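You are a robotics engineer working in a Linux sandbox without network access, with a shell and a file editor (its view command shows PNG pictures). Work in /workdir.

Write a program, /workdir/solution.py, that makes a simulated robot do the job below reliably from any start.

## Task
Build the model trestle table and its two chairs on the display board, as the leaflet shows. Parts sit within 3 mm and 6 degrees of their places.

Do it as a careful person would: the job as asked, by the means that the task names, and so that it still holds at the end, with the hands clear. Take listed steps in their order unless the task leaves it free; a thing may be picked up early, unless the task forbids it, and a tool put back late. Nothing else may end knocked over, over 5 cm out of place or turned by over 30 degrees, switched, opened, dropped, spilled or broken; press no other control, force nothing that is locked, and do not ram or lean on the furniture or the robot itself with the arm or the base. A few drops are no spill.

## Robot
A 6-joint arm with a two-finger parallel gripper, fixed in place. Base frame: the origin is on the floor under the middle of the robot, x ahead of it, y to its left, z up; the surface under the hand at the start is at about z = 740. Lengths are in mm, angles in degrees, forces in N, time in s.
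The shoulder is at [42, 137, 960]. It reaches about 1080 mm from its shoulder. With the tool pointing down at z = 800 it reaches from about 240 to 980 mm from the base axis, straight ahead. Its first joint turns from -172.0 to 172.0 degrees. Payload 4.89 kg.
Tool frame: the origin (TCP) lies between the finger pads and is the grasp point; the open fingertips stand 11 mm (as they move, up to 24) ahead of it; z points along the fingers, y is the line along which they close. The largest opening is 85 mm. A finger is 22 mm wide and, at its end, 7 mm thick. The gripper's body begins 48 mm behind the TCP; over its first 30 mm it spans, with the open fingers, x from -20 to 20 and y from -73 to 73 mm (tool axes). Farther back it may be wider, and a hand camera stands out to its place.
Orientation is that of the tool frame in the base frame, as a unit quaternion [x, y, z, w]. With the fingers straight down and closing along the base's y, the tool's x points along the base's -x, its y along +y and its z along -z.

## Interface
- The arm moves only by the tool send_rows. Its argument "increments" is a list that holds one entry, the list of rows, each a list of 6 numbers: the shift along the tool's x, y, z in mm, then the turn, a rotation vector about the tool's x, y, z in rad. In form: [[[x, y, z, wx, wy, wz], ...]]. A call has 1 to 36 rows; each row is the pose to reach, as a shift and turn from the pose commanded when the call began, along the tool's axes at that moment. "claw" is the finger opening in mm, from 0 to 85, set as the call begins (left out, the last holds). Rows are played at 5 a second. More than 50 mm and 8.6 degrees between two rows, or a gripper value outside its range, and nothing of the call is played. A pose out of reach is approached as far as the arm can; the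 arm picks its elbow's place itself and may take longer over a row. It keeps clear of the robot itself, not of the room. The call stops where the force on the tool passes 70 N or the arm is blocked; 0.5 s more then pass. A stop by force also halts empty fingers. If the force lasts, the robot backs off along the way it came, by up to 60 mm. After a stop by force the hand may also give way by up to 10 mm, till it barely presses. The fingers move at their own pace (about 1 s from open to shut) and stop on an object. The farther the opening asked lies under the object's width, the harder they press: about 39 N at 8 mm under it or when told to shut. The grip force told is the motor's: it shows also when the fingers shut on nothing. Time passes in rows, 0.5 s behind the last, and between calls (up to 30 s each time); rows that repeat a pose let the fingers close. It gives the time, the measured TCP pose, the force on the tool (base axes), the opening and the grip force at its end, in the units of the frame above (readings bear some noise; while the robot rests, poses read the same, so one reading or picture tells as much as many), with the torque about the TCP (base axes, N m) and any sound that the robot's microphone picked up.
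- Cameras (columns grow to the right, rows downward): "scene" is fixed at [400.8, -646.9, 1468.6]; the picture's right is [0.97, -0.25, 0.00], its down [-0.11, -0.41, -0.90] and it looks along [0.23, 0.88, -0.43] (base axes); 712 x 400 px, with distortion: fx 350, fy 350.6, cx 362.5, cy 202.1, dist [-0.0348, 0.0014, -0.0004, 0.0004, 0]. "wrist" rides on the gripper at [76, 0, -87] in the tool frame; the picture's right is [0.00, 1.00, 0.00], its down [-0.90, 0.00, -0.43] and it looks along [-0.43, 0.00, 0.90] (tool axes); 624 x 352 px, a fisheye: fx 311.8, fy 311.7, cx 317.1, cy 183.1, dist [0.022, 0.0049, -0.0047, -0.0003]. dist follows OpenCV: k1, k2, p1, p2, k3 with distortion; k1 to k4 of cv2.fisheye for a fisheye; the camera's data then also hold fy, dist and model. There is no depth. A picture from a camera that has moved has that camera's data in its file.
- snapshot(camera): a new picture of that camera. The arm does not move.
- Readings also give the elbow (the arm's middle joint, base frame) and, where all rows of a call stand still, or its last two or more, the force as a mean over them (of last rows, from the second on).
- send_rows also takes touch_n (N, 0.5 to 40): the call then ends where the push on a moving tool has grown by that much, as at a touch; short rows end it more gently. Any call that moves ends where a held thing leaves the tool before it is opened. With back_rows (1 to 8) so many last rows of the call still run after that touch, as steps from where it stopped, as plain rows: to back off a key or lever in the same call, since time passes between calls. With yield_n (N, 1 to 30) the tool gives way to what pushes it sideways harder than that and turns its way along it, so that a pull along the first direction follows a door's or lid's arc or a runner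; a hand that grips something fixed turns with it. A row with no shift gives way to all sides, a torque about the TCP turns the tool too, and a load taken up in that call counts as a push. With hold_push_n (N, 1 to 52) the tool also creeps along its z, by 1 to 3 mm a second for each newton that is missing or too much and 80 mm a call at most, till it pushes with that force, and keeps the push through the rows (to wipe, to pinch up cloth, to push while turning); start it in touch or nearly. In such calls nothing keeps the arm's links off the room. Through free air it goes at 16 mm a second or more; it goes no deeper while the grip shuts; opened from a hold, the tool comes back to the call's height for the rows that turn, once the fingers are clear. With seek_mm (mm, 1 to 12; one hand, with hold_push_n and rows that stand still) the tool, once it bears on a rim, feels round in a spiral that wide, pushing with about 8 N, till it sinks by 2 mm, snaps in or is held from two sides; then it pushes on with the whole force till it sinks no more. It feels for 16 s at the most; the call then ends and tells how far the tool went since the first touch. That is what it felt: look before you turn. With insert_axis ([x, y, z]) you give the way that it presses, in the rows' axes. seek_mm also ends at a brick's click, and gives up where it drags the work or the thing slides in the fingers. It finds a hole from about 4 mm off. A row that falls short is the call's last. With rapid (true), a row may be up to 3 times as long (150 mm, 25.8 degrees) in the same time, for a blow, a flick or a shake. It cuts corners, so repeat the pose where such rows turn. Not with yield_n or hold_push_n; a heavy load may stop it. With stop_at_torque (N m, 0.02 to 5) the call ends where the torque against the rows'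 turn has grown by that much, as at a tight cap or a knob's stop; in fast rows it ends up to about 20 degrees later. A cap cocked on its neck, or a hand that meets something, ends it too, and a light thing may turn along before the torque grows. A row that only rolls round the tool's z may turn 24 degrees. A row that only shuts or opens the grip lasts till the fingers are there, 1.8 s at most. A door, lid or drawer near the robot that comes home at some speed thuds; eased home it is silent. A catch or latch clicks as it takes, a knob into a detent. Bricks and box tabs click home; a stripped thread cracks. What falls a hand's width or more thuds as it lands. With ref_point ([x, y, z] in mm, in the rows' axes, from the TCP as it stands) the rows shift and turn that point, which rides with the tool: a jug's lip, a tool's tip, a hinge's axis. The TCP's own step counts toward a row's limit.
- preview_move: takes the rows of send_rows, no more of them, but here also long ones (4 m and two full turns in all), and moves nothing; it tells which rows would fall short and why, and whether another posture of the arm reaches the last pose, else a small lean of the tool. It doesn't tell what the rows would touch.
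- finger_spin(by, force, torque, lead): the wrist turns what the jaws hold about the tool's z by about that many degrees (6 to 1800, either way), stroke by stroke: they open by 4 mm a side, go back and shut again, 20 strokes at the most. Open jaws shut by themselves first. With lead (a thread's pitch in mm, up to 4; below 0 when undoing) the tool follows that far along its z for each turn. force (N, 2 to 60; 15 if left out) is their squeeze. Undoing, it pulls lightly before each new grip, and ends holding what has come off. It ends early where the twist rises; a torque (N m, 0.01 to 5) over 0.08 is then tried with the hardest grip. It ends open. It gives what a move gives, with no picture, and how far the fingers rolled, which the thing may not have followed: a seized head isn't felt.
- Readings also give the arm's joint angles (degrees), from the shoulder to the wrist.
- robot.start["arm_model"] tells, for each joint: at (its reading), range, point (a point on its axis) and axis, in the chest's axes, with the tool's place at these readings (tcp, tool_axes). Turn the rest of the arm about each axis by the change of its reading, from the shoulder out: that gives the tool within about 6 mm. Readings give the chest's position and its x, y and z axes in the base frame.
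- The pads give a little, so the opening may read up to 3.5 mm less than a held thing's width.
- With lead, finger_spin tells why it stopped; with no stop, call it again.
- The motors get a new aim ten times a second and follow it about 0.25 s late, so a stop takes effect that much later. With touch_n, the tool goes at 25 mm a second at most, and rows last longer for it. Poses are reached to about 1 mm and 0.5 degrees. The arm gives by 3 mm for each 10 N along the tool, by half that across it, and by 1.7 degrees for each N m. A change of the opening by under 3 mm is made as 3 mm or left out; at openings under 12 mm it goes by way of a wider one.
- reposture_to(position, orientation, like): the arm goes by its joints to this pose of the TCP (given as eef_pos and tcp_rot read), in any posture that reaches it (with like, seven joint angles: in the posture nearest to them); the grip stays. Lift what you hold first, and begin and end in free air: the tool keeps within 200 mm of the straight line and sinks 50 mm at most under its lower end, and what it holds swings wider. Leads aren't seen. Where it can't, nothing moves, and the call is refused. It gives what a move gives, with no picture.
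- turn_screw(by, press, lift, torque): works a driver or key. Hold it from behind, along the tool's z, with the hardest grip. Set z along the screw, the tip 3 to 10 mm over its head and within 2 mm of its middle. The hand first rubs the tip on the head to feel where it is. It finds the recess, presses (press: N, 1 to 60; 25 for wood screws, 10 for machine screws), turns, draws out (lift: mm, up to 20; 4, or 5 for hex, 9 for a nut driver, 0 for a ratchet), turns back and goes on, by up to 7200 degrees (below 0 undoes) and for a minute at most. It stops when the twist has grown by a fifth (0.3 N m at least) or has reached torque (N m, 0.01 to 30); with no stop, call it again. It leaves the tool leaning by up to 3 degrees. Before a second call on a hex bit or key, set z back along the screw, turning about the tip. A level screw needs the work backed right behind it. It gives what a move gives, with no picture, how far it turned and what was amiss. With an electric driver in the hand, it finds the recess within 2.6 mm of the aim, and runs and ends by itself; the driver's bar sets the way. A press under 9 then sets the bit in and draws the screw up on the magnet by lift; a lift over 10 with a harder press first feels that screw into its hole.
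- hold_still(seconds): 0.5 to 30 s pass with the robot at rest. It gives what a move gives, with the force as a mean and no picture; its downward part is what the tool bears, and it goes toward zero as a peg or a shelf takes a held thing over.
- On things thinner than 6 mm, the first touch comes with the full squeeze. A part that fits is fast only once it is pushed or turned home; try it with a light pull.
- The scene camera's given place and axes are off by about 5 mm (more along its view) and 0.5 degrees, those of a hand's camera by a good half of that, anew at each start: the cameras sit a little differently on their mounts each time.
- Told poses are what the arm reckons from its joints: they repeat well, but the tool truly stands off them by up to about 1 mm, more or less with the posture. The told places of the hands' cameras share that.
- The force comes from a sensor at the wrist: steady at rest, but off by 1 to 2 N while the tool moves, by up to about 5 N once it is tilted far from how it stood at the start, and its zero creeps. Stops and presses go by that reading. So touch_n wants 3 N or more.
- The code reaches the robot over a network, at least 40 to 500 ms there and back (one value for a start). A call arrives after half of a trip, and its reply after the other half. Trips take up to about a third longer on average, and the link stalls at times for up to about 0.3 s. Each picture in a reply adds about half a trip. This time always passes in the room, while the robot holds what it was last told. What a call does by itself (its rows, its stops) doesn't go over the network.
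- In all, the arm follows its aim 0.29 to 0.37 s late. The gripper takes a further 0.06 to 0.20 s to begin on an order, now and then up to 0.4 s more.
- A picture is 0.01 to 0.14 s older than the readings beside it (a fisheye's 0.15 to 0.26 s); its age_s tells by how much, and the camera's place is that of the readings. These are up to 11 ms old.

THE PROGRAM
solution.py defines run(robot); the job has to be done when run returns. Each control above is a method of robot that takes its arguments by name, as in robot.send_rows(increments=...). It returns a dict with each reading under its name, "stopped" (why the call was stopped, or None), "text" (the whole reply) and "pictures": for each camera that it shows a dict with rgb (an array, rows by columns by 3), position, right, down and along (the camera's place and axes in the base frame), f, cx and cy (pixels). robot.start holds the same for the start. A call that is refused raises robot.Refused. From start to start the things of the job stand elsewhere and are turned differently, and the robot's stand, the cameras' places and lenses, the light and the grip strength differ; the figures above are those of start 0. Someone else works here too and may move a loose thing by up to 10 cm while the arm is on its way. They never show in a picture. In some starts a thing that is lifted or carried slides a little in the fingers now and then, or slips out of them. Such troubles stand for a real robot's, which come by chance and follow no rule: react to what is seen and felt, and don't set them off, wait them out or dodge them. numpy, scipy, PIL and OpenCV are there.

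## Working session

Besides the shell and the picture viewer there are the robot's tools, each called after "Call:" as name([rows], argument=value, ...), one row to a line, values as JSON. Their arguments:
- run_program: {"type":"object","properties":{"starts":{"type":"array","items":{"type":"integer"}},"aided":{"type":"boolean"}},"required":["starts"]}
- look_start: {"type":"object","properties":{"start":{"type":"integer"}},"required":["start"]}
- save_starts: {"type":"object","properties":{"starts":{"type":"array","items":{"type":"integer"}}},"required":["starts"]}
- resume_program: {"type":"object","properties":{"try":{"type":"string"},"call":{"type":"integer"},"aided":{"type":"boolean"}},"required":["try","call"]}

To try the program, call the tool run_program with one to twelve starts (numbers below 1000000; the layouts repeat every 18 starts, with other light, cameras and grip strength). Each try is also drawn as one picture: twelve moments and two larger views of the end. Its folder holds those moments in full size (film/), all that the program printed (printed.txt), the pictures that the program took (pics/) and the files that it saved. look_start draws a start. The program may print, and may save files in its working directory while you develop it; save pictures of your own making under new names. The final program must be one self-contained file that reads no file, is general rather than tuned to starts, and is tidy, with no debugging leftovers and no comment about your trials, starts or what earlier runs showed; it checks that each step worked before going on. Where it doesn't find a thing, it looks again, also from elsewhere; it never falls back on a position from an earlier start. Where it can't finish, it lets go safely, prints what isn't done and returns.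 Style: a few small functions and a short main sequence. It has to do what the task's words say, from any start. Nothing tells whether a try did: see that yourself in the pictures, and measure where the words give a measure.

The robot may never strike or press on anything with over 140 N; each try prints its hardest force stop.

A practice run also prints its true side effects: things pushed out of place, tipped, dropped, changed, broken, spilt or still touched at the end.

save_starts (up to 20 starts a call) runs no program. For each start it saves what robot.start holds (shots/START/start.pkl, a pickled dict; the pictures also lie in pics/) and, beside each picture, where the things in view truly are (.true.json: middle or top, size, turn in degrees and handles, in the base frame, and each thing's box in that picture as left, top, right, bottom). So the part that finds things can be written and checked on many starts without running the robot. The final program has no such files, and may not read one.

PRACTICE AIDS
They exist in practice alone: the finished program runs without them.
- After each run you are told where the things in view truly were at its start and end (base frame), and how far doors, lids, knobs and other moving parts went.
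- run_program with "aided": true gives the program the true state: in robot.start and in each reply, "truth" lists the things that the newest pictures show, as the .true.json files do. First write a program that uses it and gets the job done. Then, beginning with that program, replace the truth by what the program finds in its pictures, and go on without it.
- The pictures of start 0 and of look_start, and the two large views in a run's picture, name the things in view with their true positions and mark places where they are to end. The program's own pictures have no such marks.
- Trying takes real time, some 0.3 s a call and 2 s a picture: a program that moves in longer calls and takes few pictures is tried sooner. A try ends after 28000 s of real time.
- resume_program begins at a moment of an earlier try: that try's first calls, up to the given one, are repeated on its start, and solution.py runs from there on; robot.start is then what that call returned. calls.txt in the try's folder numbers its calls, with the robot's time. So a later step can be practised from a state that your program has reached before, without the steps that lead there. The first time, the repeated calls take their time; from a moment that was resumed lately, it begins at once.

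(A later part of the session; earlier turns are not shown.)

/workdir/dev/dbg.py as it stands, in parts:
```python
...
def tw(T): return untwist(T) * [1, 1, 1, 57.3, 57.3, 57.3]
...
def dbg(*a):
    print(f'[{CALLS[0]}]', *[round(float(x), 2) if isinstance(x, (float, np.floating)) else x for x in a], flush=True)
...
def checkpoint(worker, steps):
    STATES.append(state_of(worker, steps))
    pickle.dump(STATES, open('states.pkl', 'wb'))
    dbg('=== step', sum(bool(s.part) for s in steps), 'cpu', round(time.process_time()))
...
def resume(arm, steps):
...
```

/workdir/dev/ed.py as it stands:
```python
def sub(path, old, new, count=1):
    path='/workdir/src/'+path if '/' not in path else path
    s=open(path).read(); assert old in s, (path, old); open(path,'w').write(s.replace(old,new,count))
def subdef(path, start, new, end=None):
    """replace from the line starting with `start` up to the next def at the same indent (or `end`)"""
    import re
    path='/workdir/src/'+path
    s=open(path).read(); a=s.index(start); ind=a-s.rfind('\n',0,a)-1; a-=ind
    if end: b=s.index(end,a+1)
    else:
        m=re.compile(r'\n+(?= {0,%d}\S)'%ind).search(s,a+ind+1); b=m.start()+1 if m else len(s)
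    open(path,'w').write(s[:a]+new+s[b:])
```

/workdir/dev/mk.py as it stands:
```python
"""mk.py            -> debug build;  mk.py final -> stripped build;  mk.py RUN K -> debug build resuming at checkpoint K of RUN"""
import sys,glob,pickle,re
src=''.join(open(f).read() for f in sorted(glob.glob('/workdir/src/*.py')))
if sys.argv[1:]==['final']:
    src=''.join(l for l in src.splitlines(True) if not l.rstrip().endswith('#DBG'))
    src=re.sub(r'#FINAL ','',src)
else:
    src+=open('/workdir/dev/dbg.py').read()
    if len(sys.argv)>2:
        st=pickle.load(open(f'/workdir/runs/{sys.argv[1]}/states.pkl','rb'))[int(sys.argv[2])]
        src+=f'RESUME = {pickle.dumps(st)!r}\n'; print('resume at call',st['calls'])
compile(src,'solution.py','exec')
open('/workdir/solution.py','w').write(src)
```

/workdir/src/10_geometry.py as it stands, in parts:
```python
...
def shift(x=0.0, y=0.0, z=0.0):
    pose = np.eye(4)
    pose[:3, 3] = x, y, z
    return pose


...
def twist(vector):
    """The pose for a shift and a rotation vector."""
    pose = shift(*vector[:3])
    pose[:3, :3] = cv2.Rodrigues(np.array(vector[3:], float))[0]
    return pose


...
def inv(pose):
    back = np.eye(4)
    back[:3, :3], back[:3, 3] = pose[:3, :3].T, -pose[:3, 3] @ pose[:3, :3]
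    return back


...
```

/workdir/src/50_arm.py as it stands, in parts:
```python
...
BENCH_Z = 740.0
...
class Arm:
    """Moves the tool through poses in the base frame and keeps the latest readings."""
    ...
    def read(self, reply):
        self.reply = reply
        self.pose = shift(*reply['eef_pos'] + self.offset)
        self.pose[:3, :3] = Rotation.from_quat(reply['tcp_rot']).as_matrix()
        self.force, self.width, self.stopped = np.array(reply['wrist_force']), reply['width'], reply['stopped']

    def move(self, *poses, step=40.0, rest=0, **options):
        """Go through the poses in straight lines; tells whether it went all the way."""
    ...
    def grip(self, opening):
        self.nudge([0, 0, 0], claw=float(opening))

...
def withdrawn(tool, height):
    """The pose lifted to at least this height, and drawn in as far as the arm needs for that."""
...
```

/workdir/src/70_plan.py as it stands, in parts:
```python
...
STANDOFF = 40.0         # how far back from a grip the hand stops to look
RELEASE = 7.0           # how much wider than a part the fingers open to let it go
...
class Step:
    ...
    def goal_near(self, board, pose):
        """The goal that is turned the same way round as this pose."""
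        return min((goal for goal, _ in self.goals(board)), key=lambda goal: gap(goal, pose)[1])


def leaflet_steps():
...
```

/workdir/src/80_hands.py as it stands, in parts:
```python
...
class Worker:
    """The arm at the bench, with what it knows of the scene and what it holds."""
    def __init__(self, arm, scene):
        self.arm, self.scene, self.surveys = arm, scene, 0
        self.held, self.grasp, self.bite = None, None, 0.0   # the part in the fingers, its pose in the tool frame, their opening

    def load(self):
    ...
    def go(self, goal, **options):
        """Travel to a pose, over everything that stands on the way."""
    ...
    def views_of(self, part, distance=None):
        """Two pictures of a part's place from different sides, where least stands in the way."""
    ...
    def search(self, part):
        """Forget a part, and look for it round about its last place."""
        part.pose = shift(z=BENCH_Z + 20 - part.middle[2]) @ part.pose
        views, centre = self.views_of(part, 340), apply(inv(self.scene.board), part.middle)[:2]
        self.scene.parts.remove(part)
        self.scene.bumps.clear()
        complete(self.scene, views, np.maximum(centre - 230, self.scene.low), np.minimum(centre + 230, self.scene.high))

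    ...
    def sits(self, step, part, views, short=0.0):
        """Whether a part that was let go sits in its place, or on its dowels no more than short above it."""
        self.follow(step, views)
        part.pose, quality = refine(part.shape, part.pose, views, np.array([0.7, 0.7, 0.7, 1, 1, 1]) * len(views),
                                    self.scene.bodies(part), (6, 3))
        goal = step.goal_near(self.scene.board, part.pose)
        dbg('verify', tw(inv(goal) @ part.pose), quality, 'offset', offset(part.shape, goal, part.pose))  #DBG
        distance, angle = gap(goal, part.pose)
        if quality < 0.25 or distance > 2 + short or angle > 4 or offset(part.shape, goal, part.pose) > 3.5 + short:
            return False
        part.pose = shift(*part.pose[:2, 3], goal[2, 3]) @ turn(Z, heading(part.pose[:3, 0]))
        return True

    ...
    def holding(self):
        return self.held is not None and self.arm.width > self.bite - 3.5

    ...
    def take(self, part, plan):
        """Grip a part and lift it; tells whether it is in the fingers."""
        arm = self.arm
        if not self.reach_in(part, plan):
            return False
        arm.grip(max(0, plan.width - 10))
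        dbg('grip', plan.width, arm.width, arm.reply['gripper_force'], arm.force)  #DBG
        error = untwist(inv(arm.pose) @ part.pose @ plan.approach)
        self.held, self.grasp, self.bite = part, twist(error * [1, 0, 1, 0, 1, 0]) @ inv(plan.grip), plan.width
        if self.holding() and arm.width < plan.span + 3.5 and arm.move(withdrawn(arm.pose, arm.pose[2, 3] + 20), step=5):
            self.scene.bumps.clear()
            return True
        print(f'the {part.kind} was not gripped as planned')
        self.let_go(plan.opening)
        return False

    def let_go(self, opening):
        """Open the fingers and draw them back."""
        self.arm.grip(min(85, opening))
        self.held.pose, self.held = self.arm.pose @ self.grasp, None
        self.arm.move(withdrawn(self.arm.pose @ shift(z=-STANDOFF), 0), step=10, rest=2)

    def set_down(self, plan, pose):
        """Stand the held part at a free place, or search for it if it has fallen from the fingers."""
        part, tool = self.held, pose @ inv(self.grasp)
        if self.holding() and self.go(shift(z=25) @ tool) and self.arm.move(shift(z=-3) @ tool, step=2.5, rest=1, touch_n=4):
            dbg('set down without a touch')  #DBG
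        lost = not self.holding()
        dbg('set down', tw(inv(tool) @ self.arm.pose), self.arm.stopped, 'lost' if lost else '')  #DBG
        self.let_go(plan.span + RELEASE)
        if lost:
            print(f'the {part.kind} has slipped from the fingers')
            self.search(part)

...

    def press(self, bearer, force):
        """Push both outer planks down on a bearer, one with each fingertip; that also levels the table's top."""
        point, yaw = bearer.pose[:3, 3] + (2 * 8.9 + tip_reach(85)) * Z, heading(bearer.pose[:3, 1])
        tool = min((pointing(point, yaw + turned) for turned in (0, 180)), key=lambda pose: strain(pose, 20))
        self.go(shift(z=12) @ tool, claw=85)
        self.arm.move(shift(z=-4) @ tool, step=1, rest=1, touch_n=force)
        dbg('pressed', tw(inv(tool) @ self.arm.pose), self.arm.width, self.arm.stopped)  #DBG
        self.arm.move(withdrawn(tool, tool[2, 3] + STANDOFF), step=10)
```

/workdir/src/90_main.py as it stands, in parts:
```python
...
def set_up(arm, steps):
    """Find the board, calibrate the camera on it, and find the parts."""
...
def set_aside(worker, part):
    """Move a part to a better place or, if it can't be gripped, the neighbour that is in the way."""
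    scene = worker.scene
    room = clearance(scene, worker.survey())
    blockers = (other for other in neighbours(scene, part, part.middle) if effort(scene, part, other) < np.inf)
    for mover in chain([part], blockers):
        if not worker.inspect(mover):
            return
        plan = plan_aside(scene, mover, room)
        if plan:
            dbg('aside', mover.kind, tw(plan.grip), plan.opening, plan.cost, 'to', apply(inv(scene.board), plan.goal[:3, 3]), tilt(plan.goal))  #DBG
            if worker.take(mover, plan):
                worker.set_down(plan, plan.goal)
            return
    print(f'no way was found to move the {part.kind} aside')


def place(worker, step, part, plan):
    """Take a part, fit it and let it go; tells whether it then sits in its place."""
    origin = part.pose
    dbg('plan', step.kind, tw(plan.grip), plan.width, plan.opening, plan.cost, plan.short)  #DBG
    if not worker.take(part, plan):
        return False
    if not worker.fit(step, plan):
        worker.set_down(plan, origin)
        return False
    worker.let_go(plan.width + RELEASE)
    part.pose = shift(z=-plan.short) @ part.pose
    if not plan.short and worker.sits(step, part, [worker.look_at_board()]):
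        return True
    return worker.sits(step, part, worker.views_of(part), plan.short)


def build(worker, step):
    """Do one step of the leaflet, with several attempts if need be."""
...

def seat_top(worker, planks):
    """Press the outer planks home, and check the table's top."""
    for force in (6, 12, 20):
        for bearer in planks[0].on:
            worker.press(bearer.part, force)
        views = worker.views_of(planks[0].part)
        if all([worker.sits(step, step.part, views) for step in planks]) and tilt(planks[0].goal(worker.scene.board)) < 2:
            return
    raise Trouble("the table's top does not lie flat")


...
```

View /workdir/runs/015_start13/film.png

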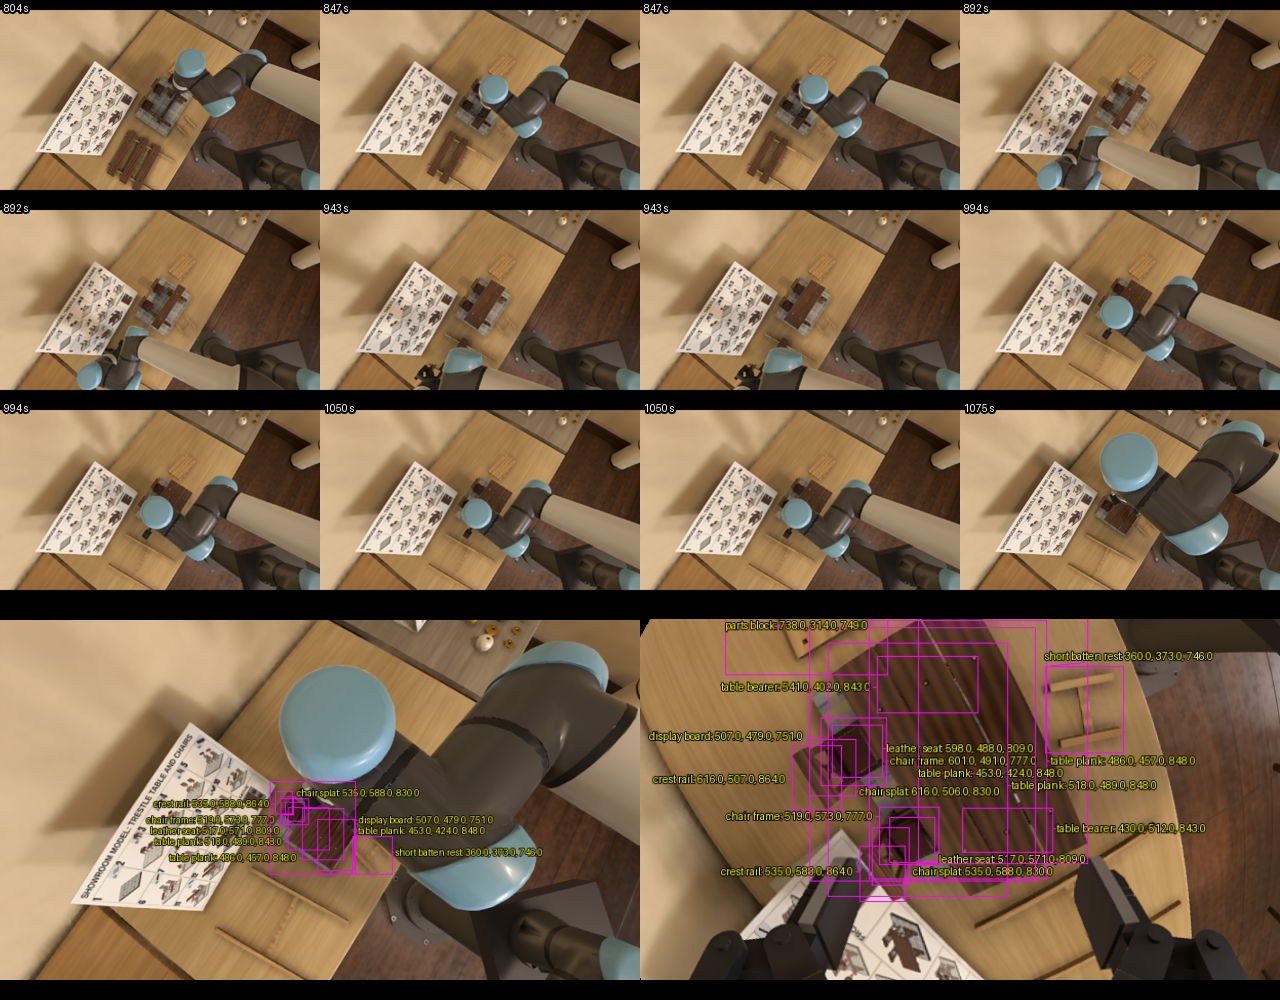

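```bash
cd /workdir && cat > /tmp/e.py <<'EOF'
import sys; sys.path.insert(0,'/workdir/dev')
from ed import *
s=open('/workdir/src/90_main.py').read()
s=s[:s.index('def seat_top(')]+'''def seat_top(worker, steps):
    """Press the outer planks home over each bearer."""
    for step in steps:
        if step.kind == 'bearer':
            step.part.pose = step.goal_near(worker.scene.board, step.part.pose)
            worker.press(step.part)


def review(worker, steps):
    """Look over the finished model; a topmost part that doesn't sit in its place counts as loose again."""
    for kinds in (('plank',), ('seat', 'crest')):
        tops = [step for step in steps if step.kind in kinds]
        for step in tops:
            if not worker.sits(step, step.part, worker.views_of(step.part)):
                print(f'a {step.kind} is not in its place')
                step.part.built, step.part = False, None


def run(robot):
    arm, steps, worker = Arm(robot), leaflet_steps(), None
    try:
        #FINAL worker = Worker(arm, set_up(arm, steps))
        worker = resume(arm, steps) or Worker(arm, set_up(arm, steps))  #DBG
        for _ in range(3):
            for step in [step for step in steps if not step.part]:
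                checkpoint(worker, steps)  #DBG
                build(worker, step)
            checkpoint(worker, steps)  #DBG
            seat_top(worker, steps)
            review(worker, steps)
            if all(step.part for step in steps):
                break
    except (Trouble, robot.Refused) as trouble:
        print(f'stopped: {trouble}')
        if worker and worker.held:
            worker.put_back()
    arm.move(withdrawn(arm.pose, BENCH_Z + 300))
    missing = [step.kind for step in steps if not step.part]
    print('not built in: ' + ', '.join(missing) if missing else 'the table and both chairs are built')
'''
s=s.replace('''    for kinds in (('plank',), ('seat', 'crest')):
        tops = [step for step in steps if step.kind in kinds]
        for step in tops:
            if not worker.sits(step, step.part, worker.views_of(step.part)):
                print(f'a {step.kind} is not in its place')
                step.part.built, step.part = False, None
''','''    for step in [step for step in steps if step.kind in ('seat', 'crest', 'plank')]:
        if not worker.sits(step, step.part, worker.views_of(step.part)):
            print(f'a {step.kind} is not in its place')
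            step.part.built, step.part = False, None
''')
s=s.replace("    origin = part.pose\n","").replace("        worker.set_down(plan, origin)\n","        worker.put_back()\n").replace("worker.set_down(plan, plan.goal)","worker.set_down(plan.goal)")
s=s.replace("worker.let_go(plan.width + RELEASE)","worker.let_go()")
open('/workdir/src/90_main.py','w').write(s)
sub('80_hands.py',"        self.held, self.grasp, self.bite = None, None, 0.0   # the part in the fingers, its pose in the tool frame, their opening\n",
"""        self.held, self.grasp = None, None     # the part in the fingers, and its pose in the tool frame
        self.bite, self.origin = 0.0, None     # its width between the fingers, and where it was taken from
""")
sub('80_hands.py',"        self.held, self.grasp, self.bite = part, twist(error * [1, 0, 1, 0, 1, 0]) @ inv(plan.grip), plan.width\n",
"        self.held, self.grasp = part, twist(error * [1, 0, 1, 0, 1, 0]) @ inv(plan.grip)\n        self.bite, self.origin = plan.width, part.pose\n")
sub('80_hands.py',"        self.let_go(plan.opening)\n","        self.let_go(plan.opening - plan.width)\n")
subdef('80_hands.py',"def let_go(self, opening):",'''    def let_go(self, play=RELEASE):
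        """Open the fingers so much wider than the part, and draw them back."""
        self.arm.grip(min(85, self.bite + play))
        self.held.pose, self.held = self.arm.pose @ self.grasp, None
        self.arm.move(withdrawn(self.arm.pose @ shift(z=-STANDOFF), 0), step=10, rest=2)
''')
subdef('80_hands.py',"def set_down(self, plan, pose):",'''    def set_down(self, pose):
        """Stand the held part at a free place, or search for it if it has fallen from the fingers."""
        part, tool = self.held, pose @ inv(self.grasp)
        if self.holding() and self.go(shift(z=25) @ tool):
            self.arm.move(shift(z=-3) @ tool, step=2.5, rest=1, touch_n=4)
        lost = not self.holding()
        dbg('set down', tw(inv(tool) @ self.arm.pose), (self.arm.stopped or '')[:60], 'lost' if lost else '')  #DBG
        self.let_go()
        if lost:
            print(f'the {part.kind} has slipped from the fingers')
            self.search(part)

    def put_back(self):
        self.set_down(self.origin)
''')
sub('80_hands.py',"def press(self, bearer, force):","def press(self, bearer):")
sub('80_hands.py',"step=1, rest=1, touch_n=force)","step=1, rest=1, touch_n=8)")
sub('80_hands.py',"tw(inv(tool) @ self.arm.pose), self.arm.width, self.arm.stopped)","tw(inv(tool) @ self.arm.pose), self.arm.width, (self.arm.stopped or '')[:18])")
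sub('80_hands.py',"or angle > 4 or","or angle > 4 + short or")
EOF
python /tmp/e.py && python dev/mk.py && cat > dev/lg.sh <<'EOF'
#!/bin/bash
# lg.sh RUN : condensed log
f=/workdir/runs/$1/printed.txt
grep -Ev "\] (fix|under|settle|held|pregrasp|down|grip|inspect|in\?) " $f | cut -c1-${2:-150}
EOF
chmod +x dev/lg.sh
```

```text
(no output)
```

Call:
run_program(starts=[0,3,10,15])

```text
start 0: the program ran to its end; ended at 1478 s after 765 calls; force stops 0; side effects: none; picture: runs/016_start0/film.png
truly, at the start (base frame, mm): table foot middle [678.0, 128.0, 750.0], turned 29.0 degrees; lower arch middle [630.0, 244.0, 766.0], turned -41.0 degrees; upper arch middle [728.0, 179.0, 759.0], turned -143.0 degrees; table bearer middle [306.0, 360.0, 748.0], turned 48.0 degrees; chair frame middle [772.0, -32.0, 769.0], turned 129.0 degrees; chair splat middle [788.0, 351.0, 776.0], turned -45.0 degrees; crest rail middle [700.0, -8.0, 748.0], turned 61.0 degrees; leather seat middle [814.0, 133.0, 747.0], turned 45.0 degrees; table foot middle [563.0, 135.0, 750.0], turned 68.0 degrees; lower arch middle [484.0, 205.0, 766.0], turned 28.0 degrees; upper arch middle [668.0, 523.0, 759.0], turned 28.0 degrees; table bearer middle [449.0, 325.0, 760.0], turned -141.0 degrees; chair frame middle [739.0, 556.0, 769.0], turned 178.0 degrees; chair splat middle [856.0, 283.0, 776.0], turned -45.0 degrees; crest rail middle [746.0, 67.0, 748.0], turned -121.0 degrees; leather seat middle [916.0, 183.0, 747.0], turned 113.0 degrees
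truly, at the end (base frame, mm): table foot middle [575.0, 365.0, 764.0], turned 135.0 degrees; lower arch middle [465.0, 476.0, 792.0], turned -45.0 degrees; upper arch middle [465.0, 476.0, 824.0], turned -45.0 degrees; table bearer middle [465.0, 475.0, 843.0], turned 135.0 degrees; chair frame middle [637.0, 456.0, 777.0], turned -45.0 degrees; chair splat middle [570.0, 552.0, 830.0], turned -45.0 degrees; crest rail middle [570.0, 552.0, 864.0], turned 135.0 degrees; leather seat middle [552.0, 534.0, 809.0], turned -46.0 degrees; table foot middle [465.0, 476.0, 764.0], turned 135.0 degrees; lower arch middle [575.0, 365.0, 792.0], turned 135.0 degrees; upper arch middle [576.0, 365.0, 824.0], turned -44.0 degrees; table bearer middle [576.0, 365.0, 843.0], turned -44.0 degrees; chair frame middle [554.0, 537.0, 777.0], turned -45.0 degrees; chair splat middle [652.0, 471.0, 830.0], turned -45.0 degrees; crest rail middle [651.0, 470.0, 864.0], turned -45.0 degrees; leather seat middle [634.0, 453.0, 809.0], turned 135.0 degrees
.03  0.01  0.01 -0.01 -0.14  0.01] 0.66 loose [-0.1   0.57  0.1 ] 0.67
[744] under bearer [ 0.    0.   -0.57  0.    0.   -0.  ] 0.0 tilt 13.4
[744] under bearer [ 0.   -0.03 -0.01  0.    0.   -0.  ] 0.0 tilt 1.67
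[745] insert err [ 0.72 -0.64 -9.51 -0.07 -0.48 -0.2 ] [-0.6  0.8  0.1] [-0.1, -0.08, -0.01] stopped in row 7:  None
[747] fix [ 0.03 -0.14  0.2   0.02  0.02  0.02] 0.69
[747] held [ 0.01 -0.01  0.01 -0.01 -0.11  0.01] 0.66 loose [-0.06  0.44  0.09] 0.68
[747] under bearer [ 0.    0.   -0.57  0.    0.   -0.  ] 0.0 tilt 13.4
[747] under bearer [ 0.   -0.03 -0.01  0.    0.   -0.  ] 0.0 tilt 1.67
[748] insert err [ 0.15 -0.11 -9.87 -0.11 -0.26  0.29] [-0.5  0.6  0.3] [-0.06, -0.03, -0.03] stopped in row 7:  None
[750] fix [-0.18 -0.06  0.27  0.01  0.01  0.02] 0.69
[750] held [-0.04  0.01  0.01 -0.01 -0.21  0.01] 0.66 loose [-0.47  0.38 -0.09] 0.68
[750] under bearer [ 0.    0.   -0.57  0.    0.   -0.  ] 0.0 tilt 13.4
[750] under bearer [ 0.   -0.03 -0.01  0.    0.   -0.  ] 0.0 tilt 1.67
[751] insert err [ 0.26  0.16 -9.74  0.02 -0.29 -0.11] [-0.2  1.   0.6] [-0.12, -0.03, -0.02] stopped in row 7:  None
[753] fix [-0.01  0.08  0.04  0.02  0.01  0.02] 0.69
[753] held [ 0.03 -0.01  0.01 -0.   -0.17 -0.01] 0.64 loose [ 0.5   0.49 -0.01] 0.68
[753] under bearer [ 0.    0.   -0.57  0.    0.   -0.  ] 0.0 tilt 13.4
[753] under bearer [ 0.   -0.03 -0.01  0.    0.   -0.  ] 0.0 tilt 1.67
[754] insert err [ 0.63  0.07 -9.93  0.21 -0.02  0.04] [-0.4  1.1  1.8] [0.03, -0.01, -0.04] stopped in row 7:  None
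[756] fix [-0.22  0.04  0.15  0.02  0.01  0.03] 0.69
[756] held [-0.06 -0.02  0.01  0.   -0.19  0.04] 0.64 loose [-0.44  0.61  0.02] 0.69
[756] under bearer [ 0.    0.   -0.57  0.    0.   -0.  ] 0.0 tilt 13.4
[756] under bearer [ 0.   -0.03 -0.01  0.    0.   -0.  ] 0.0 tilt 1.67
[757] insert err [ 0.59 -0.5  -9.52 -0.02 -0.33  0.02] [-0.6  0.9  0.6] [-0.14, -0.07, -0.02] stopped in row 7:  None
[759] fix [-0.09  0.04  0.12  0.02  0.01  0.01] 0.68
[759] held [-0.05  0.03  0.01 -0.01 -0.14  0.  ] 0.65 loose [-0.59  0.56  0.16] 0.68
[759] under bearer [ 0.    0.   -0.57  0.    0.   -0.  ] 0.0 tilt 13.4
[759] under bearer [ 0.   -0.03 -0.01  0.    0.   -0.  ] 0.0 tilt 1.67
[760] insert err [ 0.25 -0.01 -9.45  0.22 -0.51  0.16] [-0.8  0.3  0.2] [-0.04, -0.09, -0.01] stopped in row 7:  None
[762] set down [ 0.42 -0.01 -0.09 -0.09 -0.14 -0.01] stopped in row 12: the force on the tool changed by as much  
stopped: the plank could not be fitted
not built in: plank, plank

start 3: the program ran to its end; ended at 1583 s after 750 calls; force stops 0; side effects: none; picture: runs/016_start3/film.png
truly, at the start (base frame, mm): table foot middle [524.0, 193.0, 750.0], turned 130.0 degrees; lower arch middle [811.0, -12.0, 766.0], turned -72.0 degrees; upper arch middle [785.0, 89.0, 759.0], turned -131.0 degrees; table bearer middle [393.0, 265.0, 760.0], turned -133.0 degrees; chair frame middle [810.0, 484.0, 769.0], turned 149.0 degrees; chair splat middle [772.0, 338.0, 776.0], turned -45.0 degrees; crest rail middle [716.0, 13.0, 748.0], turned 43.0 degrees; leather seat middle [867.0, 33.0, 747.0], turned -116.0 degrees; table foot middle [652.0, 251.0, 750.0], turned 96.0 degrees; lower arch middle [961.0, 357.0, 766.0], turned 37.0 degrees; upper arch middle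 [563.0, 137.0, 759.0], turned -138.0 degrees; table bearer middle [463.0, 272.0, 760.0], turned 40.0 degrees; chair frame middle [720.0, 167.0, 769.0], turned -31.0 degrees; chair splat middle [840.0, 270.0, 776.0], turned -45.0 degrees; crest rail middle [820.0, 135.0, 748.0], turned -160.0 degrees; leather seat middle [682.0, 88.0, 747.0], turned -119.0 degrees
truly, at the end (base frame, mm): table foot middle [465.0, 475.0, 764.0], turned 135.0 degrees; lower arch middle [464.0, 475.0, 792.0], turned -45.0 degrees; table bearer middle [464.0, 475.0, 843.0], turned -45.0 degrees; chair frame middle [636.0, 456.0, 777.0], turned -45.0 degrees; chair splat middle [572.0, 555.0, 831.0], turned -45.0 degrees; crest rail middle [576.0, 558.0, 864.0], turned 135.0 degrees; leather seat middle [634.0, 452.0, 809.0], turned 135.0 degrees; table foot middle [575.0, 366.0, 764.0], turned 135.0 degrees; lower arch middle [575.0, 366.0, 792.0], turned -45.0 degrees; upper arch middle [464.0, 475.0, 824.0], turned -45.0 degrees; table bearer middle [575.0, 365.0, 843.0], turned 135.0 degrees; chair frame middle [554.0, 538.0, 777.0], turned -45.0 degrees; chair splat middle [651.0, 470.0, 830.0], turned -45.0 degrees; crest rail middle [651.0, 470.0, 864.0], turned 134.0 degrees; leather seat middle [551.0, 535.0, 809.0], turned 135.0 degrees; table stretcher middle [520.0, 420.0, 800.0], turned -45.0 degrees
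 0.04  0.1   0.   -0.07 -0.02  0.29] 0.47 loose [-0.71 -1.04  2.13] 0.5
[729] under bearer [-0.   -0.   -0.13 -0.    0.    0.  ] 0.0 tilt 6.35
[729] under bearer [ 0.02 -0.05 -3.08  0.    0.   -0.  ] 0.0 tilt 32.56
[730] insert err [-0.86 -0.59 -6.75  0.22  0.27 -0.27] [-0.1  0.   2.2] [0.06, 0.01, 0.01] stopped in row 9:  None
[732] fix [-0.06 -0.01  0.09  0.   -0.    0.06] 0.37
[732] held [-0.02 -0.02 -0.   -0.02  0.01  0.04] 0.48 loose [-0.86 -1.02  2.25] 0.52
[732] under bearer [-0.   -0.   -0.13 -0.    0.    0.  ] 0.0 tilt 6.35
[732] under bearer [ 0.02 -0.05 -3.08  0.    0.   -0.  ] 0.0 tilt 32.56
[733] insert err [ 0.39  0.02 -6.92 -0.01  0.    0.29] [0.1 0.5 1.4] [0.01, 0.06, 0.0] stopped in row 9:  None
[735] fix [ 0.04 -0.1   0.05  0.01  0.    0.05] 0.35
[735] held [-0.   -0.06 -0.    0.05 -0.01 -0.04] 0.49 loose [-1.48 -1.52  3.61] 0.57
[735] SLID [-1.48  0.06 -1.52  0.05  3.61  0.28] 0.57
[735] under bearer [-0.   -0.   -0.13 -0.    0.    0.  ] 0.0 tilt 6.35
[735] under bearer [ 0.02 -0.05 -3.08  0.    0.   -0.  ] 0.0 tilt 32.56
[736] insert err [ -0.41   0.68 -12.52   0.1    0.52  -0.57] [0.7 1.2 1.2] [-0.07, 0.12, -0.02] stopped in row 6:  None
[738] fix [-0.24  0.04  0.05  0.   -0.01  0.04] 0.33
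[738] held [-0.    0.08  0.    0.07  0.03  0.03] 0.53 loose [-0.19  0.14  0.1 ] 0.54
[738] under bearer [-0.   -0.   -0.13 -0.    0.    0.  ] 0.0 tilt 6.35
[738] under bearer [ 0.02 -0.05 -3.08  0.    0.   -0.  ] 0.0 tilt 32.56
[739] insert err [ -1.61  -0.04 -11.51  -0.1    0.18   0.11] [ 0.4 -0.3  0.2] [0.08, 0.13, -0.03] stopped in row 5:  None
[741] fix [-0.    0.02 -0.01  0.    0.    0.05] 0.35
[741] held [-0.01 -0.04 -0.    0.06  0.06  0.09] 0.56 loose [-0.03 -0.43  0.6 ] 0.57
[741] under bearer [-0.   -0.   -0.13 -0.    0.    0.  ] 0.0 tilt 6.35
[741] under bearer [ 0.02 -0.05 -3.08  0.    0.   -0.  ] 0.0 tilt 32.56
[742] insert err [ -1.7    0.13 -12.1    0.21   0.2    0.03] [0.3 0.4 0.2] [0.04, 0.05, -0.02] stopped in row 5:  None
[744] fix [ 0.08 -0.01  0.22  0.01 -0.    0.01] 0.37
[744] held [ 0.02  0.08  0.    0.06 -0.01 -0.01] 0.56 loose [-0.43  0.15  0.36] 0.56
[744] under bearer [-0.   -0.   -0.13 -0.    0.    0.  ] 0.0 tilt 6.35
[744] under bearer [ 0.02 -0.05 -3.08  0.    0.   -0.  ] 0.0 tilt 32.56
[745] insert err [ -0.19  -0.44 -11.38   0.04   0.08  -0.18] [1.1 0.4 0.4] [0.0, 0.21, -0.04] stopped in row 7:  None
[747] set down [ 0.01  0.35  0.66 -0.07  0.22  0.11]  
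stopped: the plank could not be fitted
not built in: plank, plank

start 10: the program ran to its end; ended at 459 s after 210 calls; force stops 0; side effects: none; picture: runs/016_start10/film.png
truly, at the start (base frame, mm): table foot middle [575.0, 183.0, 750.0], turned -132.0 degrees; lower arch middle [754.0, 129.0, 766.0], turned -158.0 degrees; upper arch middle [825.0, 46.0, 759.0], turned -112.0 degrees; table bearer middle [443.0, 336.0, 760.0], turned 45.0 degrees; chair frame middle [901.0, 400.0, 769.0], turned -126.0 degrees; chair splat middle [780.0, 389.0, 776.0], turned -42.0 degrees; crest rail middle [788.0, 551.0, 748.0], turned -27.0 degrees; leather seat middle [835.0, 138.0, 747.0], turned -62.0 degrees; table foot middle [684.0, 97.0, 750.0], turned 53.0 degrees; lower arch middle [916.0, 206.0, 766.0], turned -146.0 degrees; upper arch middle [848.0, 95.0, 760.0], turned -142.0 degrees; table bearer middle [366.0, 334.0, 748.0], turned -130.0 degrees; chair frame middle [634.0, 242.0, 769.0], turned 117.0 degrees; chair splat middle [851.0, 325.0, 776.0], turned -42.0 degrees; crest rail middle [765.0, 217.0, 748.0], turned 62.0 degrees; leather seat middle [981.0, 316.0, 747.0], turned -72.0 degrees
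truly, at the end (base frame, mm): table foot middle [575.0, 183.0, 750.0], turned -132.0 degrees; lower arch middle [754.0, 129.0, 766.0], turned -158.0 degrees; table bearer middle [443.0, 336.0, 760.0], turned 45.0 degrees; chair frame middle [671.0, 491.0, 777.0], turned -45.0 degrees; chair splat middle [780.0, 389.0, 776.0], turned -42.0 degrees; crest rail middle [788.0, 551.0, 748.0], turned -27.0 degrees; leather seat middle [588.0, 570.0, 809.0], turned -45.0 degrees; table foot middle [684.0, 97.0, 750.0], turned 53.0 degrees; lower arch middle [916.0, 206.0, 766.0], turned -146.0 degrees; table bearer middle [366.0, 334.0, 748.0], turned -130.0 degrees; chair frame middle [590.0, 573.0, 777.0], turned -45.0 degrees; chair splat middle [851.0, 325.0, 776.0], turned -42.0 degrees; crest rail middle [765.0, 217.0, 748.0], turned 62.0 degrees; leather seat middle [664.0, 484.0, 812.0], turned -47.0 degrees; table stretcher middle [250.0, 598.0, 756.0], turned -37.0 degrees; table plank middle [298.0, 662.0, 756.0], turned -37.0 degrees
8 -0.4  -0.01  0.01  0.    0.03] 0.61 tilt 0.01
[122] insert err [-0.93  0.34  1.87 -0.11 -0.21 -0.38] [ 0.9  0.2 -0.3] [-0.08, 0.11, -0.01]  None
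[123] fix [-0.12 -0.12  0.02  0.01  0.01  0.01] 0.65
[123] held [ 0.01 -0.06  0.    0.03  0.   -0.01] 0.14 loose [-0.15  0.07 -0.15] 0.13
[123] SLID [ -2.9    0.01   1.     0.09 -10.67  -0.08] 0.71
[123] under frame [-0.33  0.03  0.   -0.   -0.01 -0.09] 0.54 tilt 0.02
[123] in? 12.9
[125] fix [-0.3  -0.06  0.05  0.04  0.02  0.  ] 0.66
[125] held [-0.21 -0.01 -0.    0.01 -0.14  0.01] 0.12 loose [0.99 1.1  2.98] 0.55
[125] SLID [ 0.99  0.03  1.1  -0.04  2.98 -0.01] 0.55
[125] under frame [ 0.09  0.01  0.   -0.    0.    0.12] 0.47 tilt 0.01
[126] insert err [-0.32  0.08  1.92  0.23 -0.27 -0.  ] [ 0.2 -1.  -0.3] [0.06, 0.09, -0.02]  None
[127] fix [-0.36  0.04  0.04  0.02  0.02  0.02] 0.67
[127] held [-0.01 -0.02  0.    0.    0.01  0.02] 0.1 loose [ 0.61 -0.03  1.18] 0.17
[127] SLID [ -0.65  -0.02   7.57  -0.02 -25.54   0.06] 0.68
[127] under frame [ 0.11  0.11 -0.   -0.    0.    0.01] 0.59 tilt 0.02
[127] in? 21.57
[129] fix [-1.11  0.17 -0.1   0.03 -0.04  0.  ] 0.66
[129] held [ 0.09  0.06  0.   -0.03  0.07 -0.04] 0.13 loose [-0.21  1.69  2.44] 0.3
[129] SLID [ 5.42 -0.06 -2.32 -0.1  13.3   0.25] 0.76
[129] under frame [ 0.01  0.02  0.   -0.    0.   -0.04] 0.7 tilt 0.02
[130] insert err [-0.59 -0.06  2.76  0.27  0.14  0.35] [ 1.  -0.8 -2.1] [-0.06, 0.24, -0.06]  None
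[131] fix [-0.18 -0.1   0.08  0.02  0.03  0.01] 0.67
[131] held [-0.34 -0.01  0.01  0.15 -0.11 -0.23] 0.74 loose [ 0.29 -0.53  0.13] 0.58
[131] under frame [ 0.02 -0.09 -0.    0.    0.   -0.09] 0.77 tilt 0.02
[131] in? 2.78
[134] fix [-0.24 -0.1  -0.1   0.02  0.    0.02] 0.66
[134] under frame [-0.06 -0.02  0.   -0.   -0.   -0.1 ] 0.79 tilt 0.02
[134] verify [-0.28  0.58 -2.7  -0.28  0.02  0.21] 0.61 offset 2.9
[136] fix [-0.09 -0.08 -0.11  0.    0.    0.01] 0.66
[138] fix [ 0.11 -0.04  0.    0.03  0.01  0.05] 0.67
[138] under frame [-0.05 -0.19 -0.    0.   -0.   -0.14] 0.59 tilt 0.02
[138] verify [-0.35  0.43 -2.7  -0.28  0.03  0.41] 0.04 offset 2.9
[140] fix [ 0.03  0.1  -0.06 -0.    0.01 -0.02] 0.66
[142] fix [ 0.06 -0.13  0.1   0.03  0.01  0.04] 0.67
the seat is not where it was seen
[144] fix [-0.07  0.12  0.02 -0.01  0.01 -0.  ] 0.65
[146] fix [ 0.07 -0.05 -0.01  0.02  0.    0.01] 0.66
stopped: no seat was found
not built in: seat, splat, splat, crest, crest, foot, foot, lower, lower, stretcher, upper, upper, bearer, bearer, plank, plank, plank

start 15: the program ran to its end; ended at 1374 s after 531 calls; force stops 0; side effects: none; picture: runs/016_start15/film.png
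truly, at the start (base frame, mm): table foot middle [508.0, 157.0, 750.0], turned 44.0 degrees; lower arch middle [886.0, 193.0, 766.0], turned -100.0 degrees; upper arch middle [771.0, 409.0, 759.0], turned -110.0 degrees; table bearer middle [284.0, 421.0, 760.0], turned 50.0 degrees; chair frame middle [611.0, 297.0, 769.0], turned -141.0 degrees; chair splat middle [734.0, 361.0, 776.0], turned -43.0 degrees; crest rail middle [628.0, 199.0, 748.0], turned -106.0 degrees; leather seat middle [804.0, 22.0, 747.0], turned -55.0 degrees; table foot middle [705.0, -11.0, 750.0], turned -120.0 degrees; lower arch middle [842.0, 123.0, 766.0], turned -106.0 degrees; upper arch middle [735.0, 495.0, 759.0], turned 120.0 degrees; table bearer middle [336.0, 440.0, 760.0], turned 53.0 degrees; chair frame middle [732.0, 155.0, 769.0], turned -108.0 degrees; chair splat middle [804.0, 296.0, 776.0], turned -43.0 degrees; crest rail middle [619.0, 97.0, 748.0], turned 140.0 degrees; leather seat middle [411.0, 331.0, 747.0], turned 160.0 degrees
truly, at the end (base frame, mm): chair frame middle [601.0, 491.0, 777.0], turned -45.0 degrees; chair splat middle [534.0, 587.0, 830.0], turned -46.0 degrees; crest rail middle [616.0, 505.0, 864.0], turned -44.0 degrees; leather seat middle [516.0, 569.0, 809.0], turned -46.0 degrees; table foot middle [429.0, 511.0, 764.0], turned -45.0 degrees; table bearer middle [538.0, 400.0, 843.0], turned 135.0 degrees; chair frame middle [519.0, 572.0, 777.0], turned -45.0 degrees; chair splat middle [616.0, 505.0, 830.0], turned -45.0 degrees; crest rail middle [534.0, 587.0, 864.0], turned 134.0 degrees; leather seat middle [599.0, 488.0, 809.0], turned 135.0 degrees; table plank middle [484.0, 457.0, 848.0], turned 134.0 degrees; table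 plank middle [516.0, 489.0, 848.0], turned 134.0 degrees; table plank middle [451.0, 424.0, 848.0], turned 134.0 degrees; display board middle [507.0, 479.0, 751.0], turned -45.0 degrees; short batten rest middle [322.0, 421.0, 746.0], turned -37.0 degrees; parts block middle [748.0, 307.0, 749.0], turned -43.0 degrees
.  0. -0.  0.] 0.0 tilt 3.44
[490] under bearer [-0. -0. -0.  0. -0. -0.] 0.0 tilt 4.08
[490] in? 1.16
[494] fix [-0.11  0.1   0.04 -0.01 -0.   -0.01] 0.59
[496] fix [-0.24 -0.42 -0.06  0.03 -0.01 -0.04] 0.53
[496] under bearer [ 0. -0. -0.  0. -0.  0.] 0.0 tilt 3.44
[496] under bearer [-0. -0. -0.  0. -0. -0.] 0.0 tilt 4.08
[496] verify [ 0.16 -1.41 -3.42  1.82  0.19 -0.21] 0.83 offset 5.04
[496] === step 20 cpu 82
[498] pressed [ 0.05 -0.25 -0.21  0.02 -0.26 -0.27] 85.2 stopped in row 17:
[501] pressed [-0.24 -0.23 -0.48  0.03  0.36  0.25] 85.2 stopped in row 17:
[504] fix [ 0.09  0.08  0.09 -0.    0.   -0.02] 0.64
[506] fix [-0.2  -0.04 -0.09  0.   -0.    0.  ] 0.59
[506] under frame [-0.03  0.04 -0.    0.   -0.    0.1 ] 0.59 tilt 0.02
[506] verify [-0.26  0.51  1.51  0.32  0.08 -0.49] 0.66 offset 1.77
[508] fix [ 0.02 -0.15  0.04  0.01  0.   -0.02] 0.62
[510] fix [-0.01  0.02 -0.14 -0.   -0.   -0.01] 0.6
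[510] under frame [-0.05 -0.05 -0.    0.   -0.    0.06] 0.72 tilt 0.03
[510] verify [ 0.34  0.52 -0.    0.03  0.02 -0.29] 0.72 offset 0.76
[512] fix [-0.05  0.09  0.07 -0.01  0.   -0.02] 0.6
[514] fix [ 0.01  0.06 -0.02 -0.    0.   -0.  ] 0.59
[514] under splat [-0.03  0.09 -0.   -0.   -0.    0.08] 0.48 tilt 0.01
[514] verify [-0.23  0.54  0.39  1.7  -0.47 -0.49] 0.63 offset 0.86
[516] fix [-0.27  0.1  -0.08 -0.   -0.01 -0.02] 0.62
[518] fix [ 0.06 -0.14 -0.11  0.    0.   -0.01] 0.58
[518] under splat [-0.03 -0.04 -0.    0.   -0.    0.04] 0.33 tilt 0.02
[518] verify [-0.06 -0.36 -0.01  0.55 -0.07  0.99] 0.62 offset 1.04
[520] fix [ 0.09 -0.06  0.02  0.    0.01 -0.  ] 0.49
[522] fix [-0.03  0.14 -0.05 -0.01 -0.    0.02] 0.47
[522] under bearer [ 0.04  0.01  0.   -0.    0.06 -0.01] 0.16 tilt 0.06
[522] under bearer [ 0.01 -0.01  0.    0.    0.02  0.01] 0.12 tilt 0.02
[522] verify [-0.45  0.51 -0.59  0.12 -0.04 -0.62] 0.81 offset 2.16
[524] fix [-0.06  0.03  0.1   0.    0.   -0.01] 0.57
[526] fix [-0.06 -0.14 -0.09  0.01 -0.   -0.02] 0.59
[526] under bearer [ 0.04  0.01  0.   -0.    0.07 -0.01] 0.21 tilt 0.07
[526] under bearer [ 0.01  0.   -0.   -0.    0.02  0.  ] 0.15 tilt 0.02
[526] verify [-0.55  0.08 -0.4   0.36 -0.28 -0.69] 0.79 offset 2.18
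[528] fix [-0.04  0.15  0.02 -0.01 -0.   -0.02] 0.63
[530] fix [-0.11 -0.28 -0.13  0.02 -0.01 -0.02] 0.62
[530] under bearer [0. 0. 0. 0. 0. 0.] 0.0 tilt 0.0
[530] under bearer [0. 0. 0. 0. 0. 0.] 0.0 tilt 0.0
[530] verify [-0.    1.15 -0.74 -0.05 -0.17 -0.54] 0.89 offset 2.64
the table and both chairs are built
```

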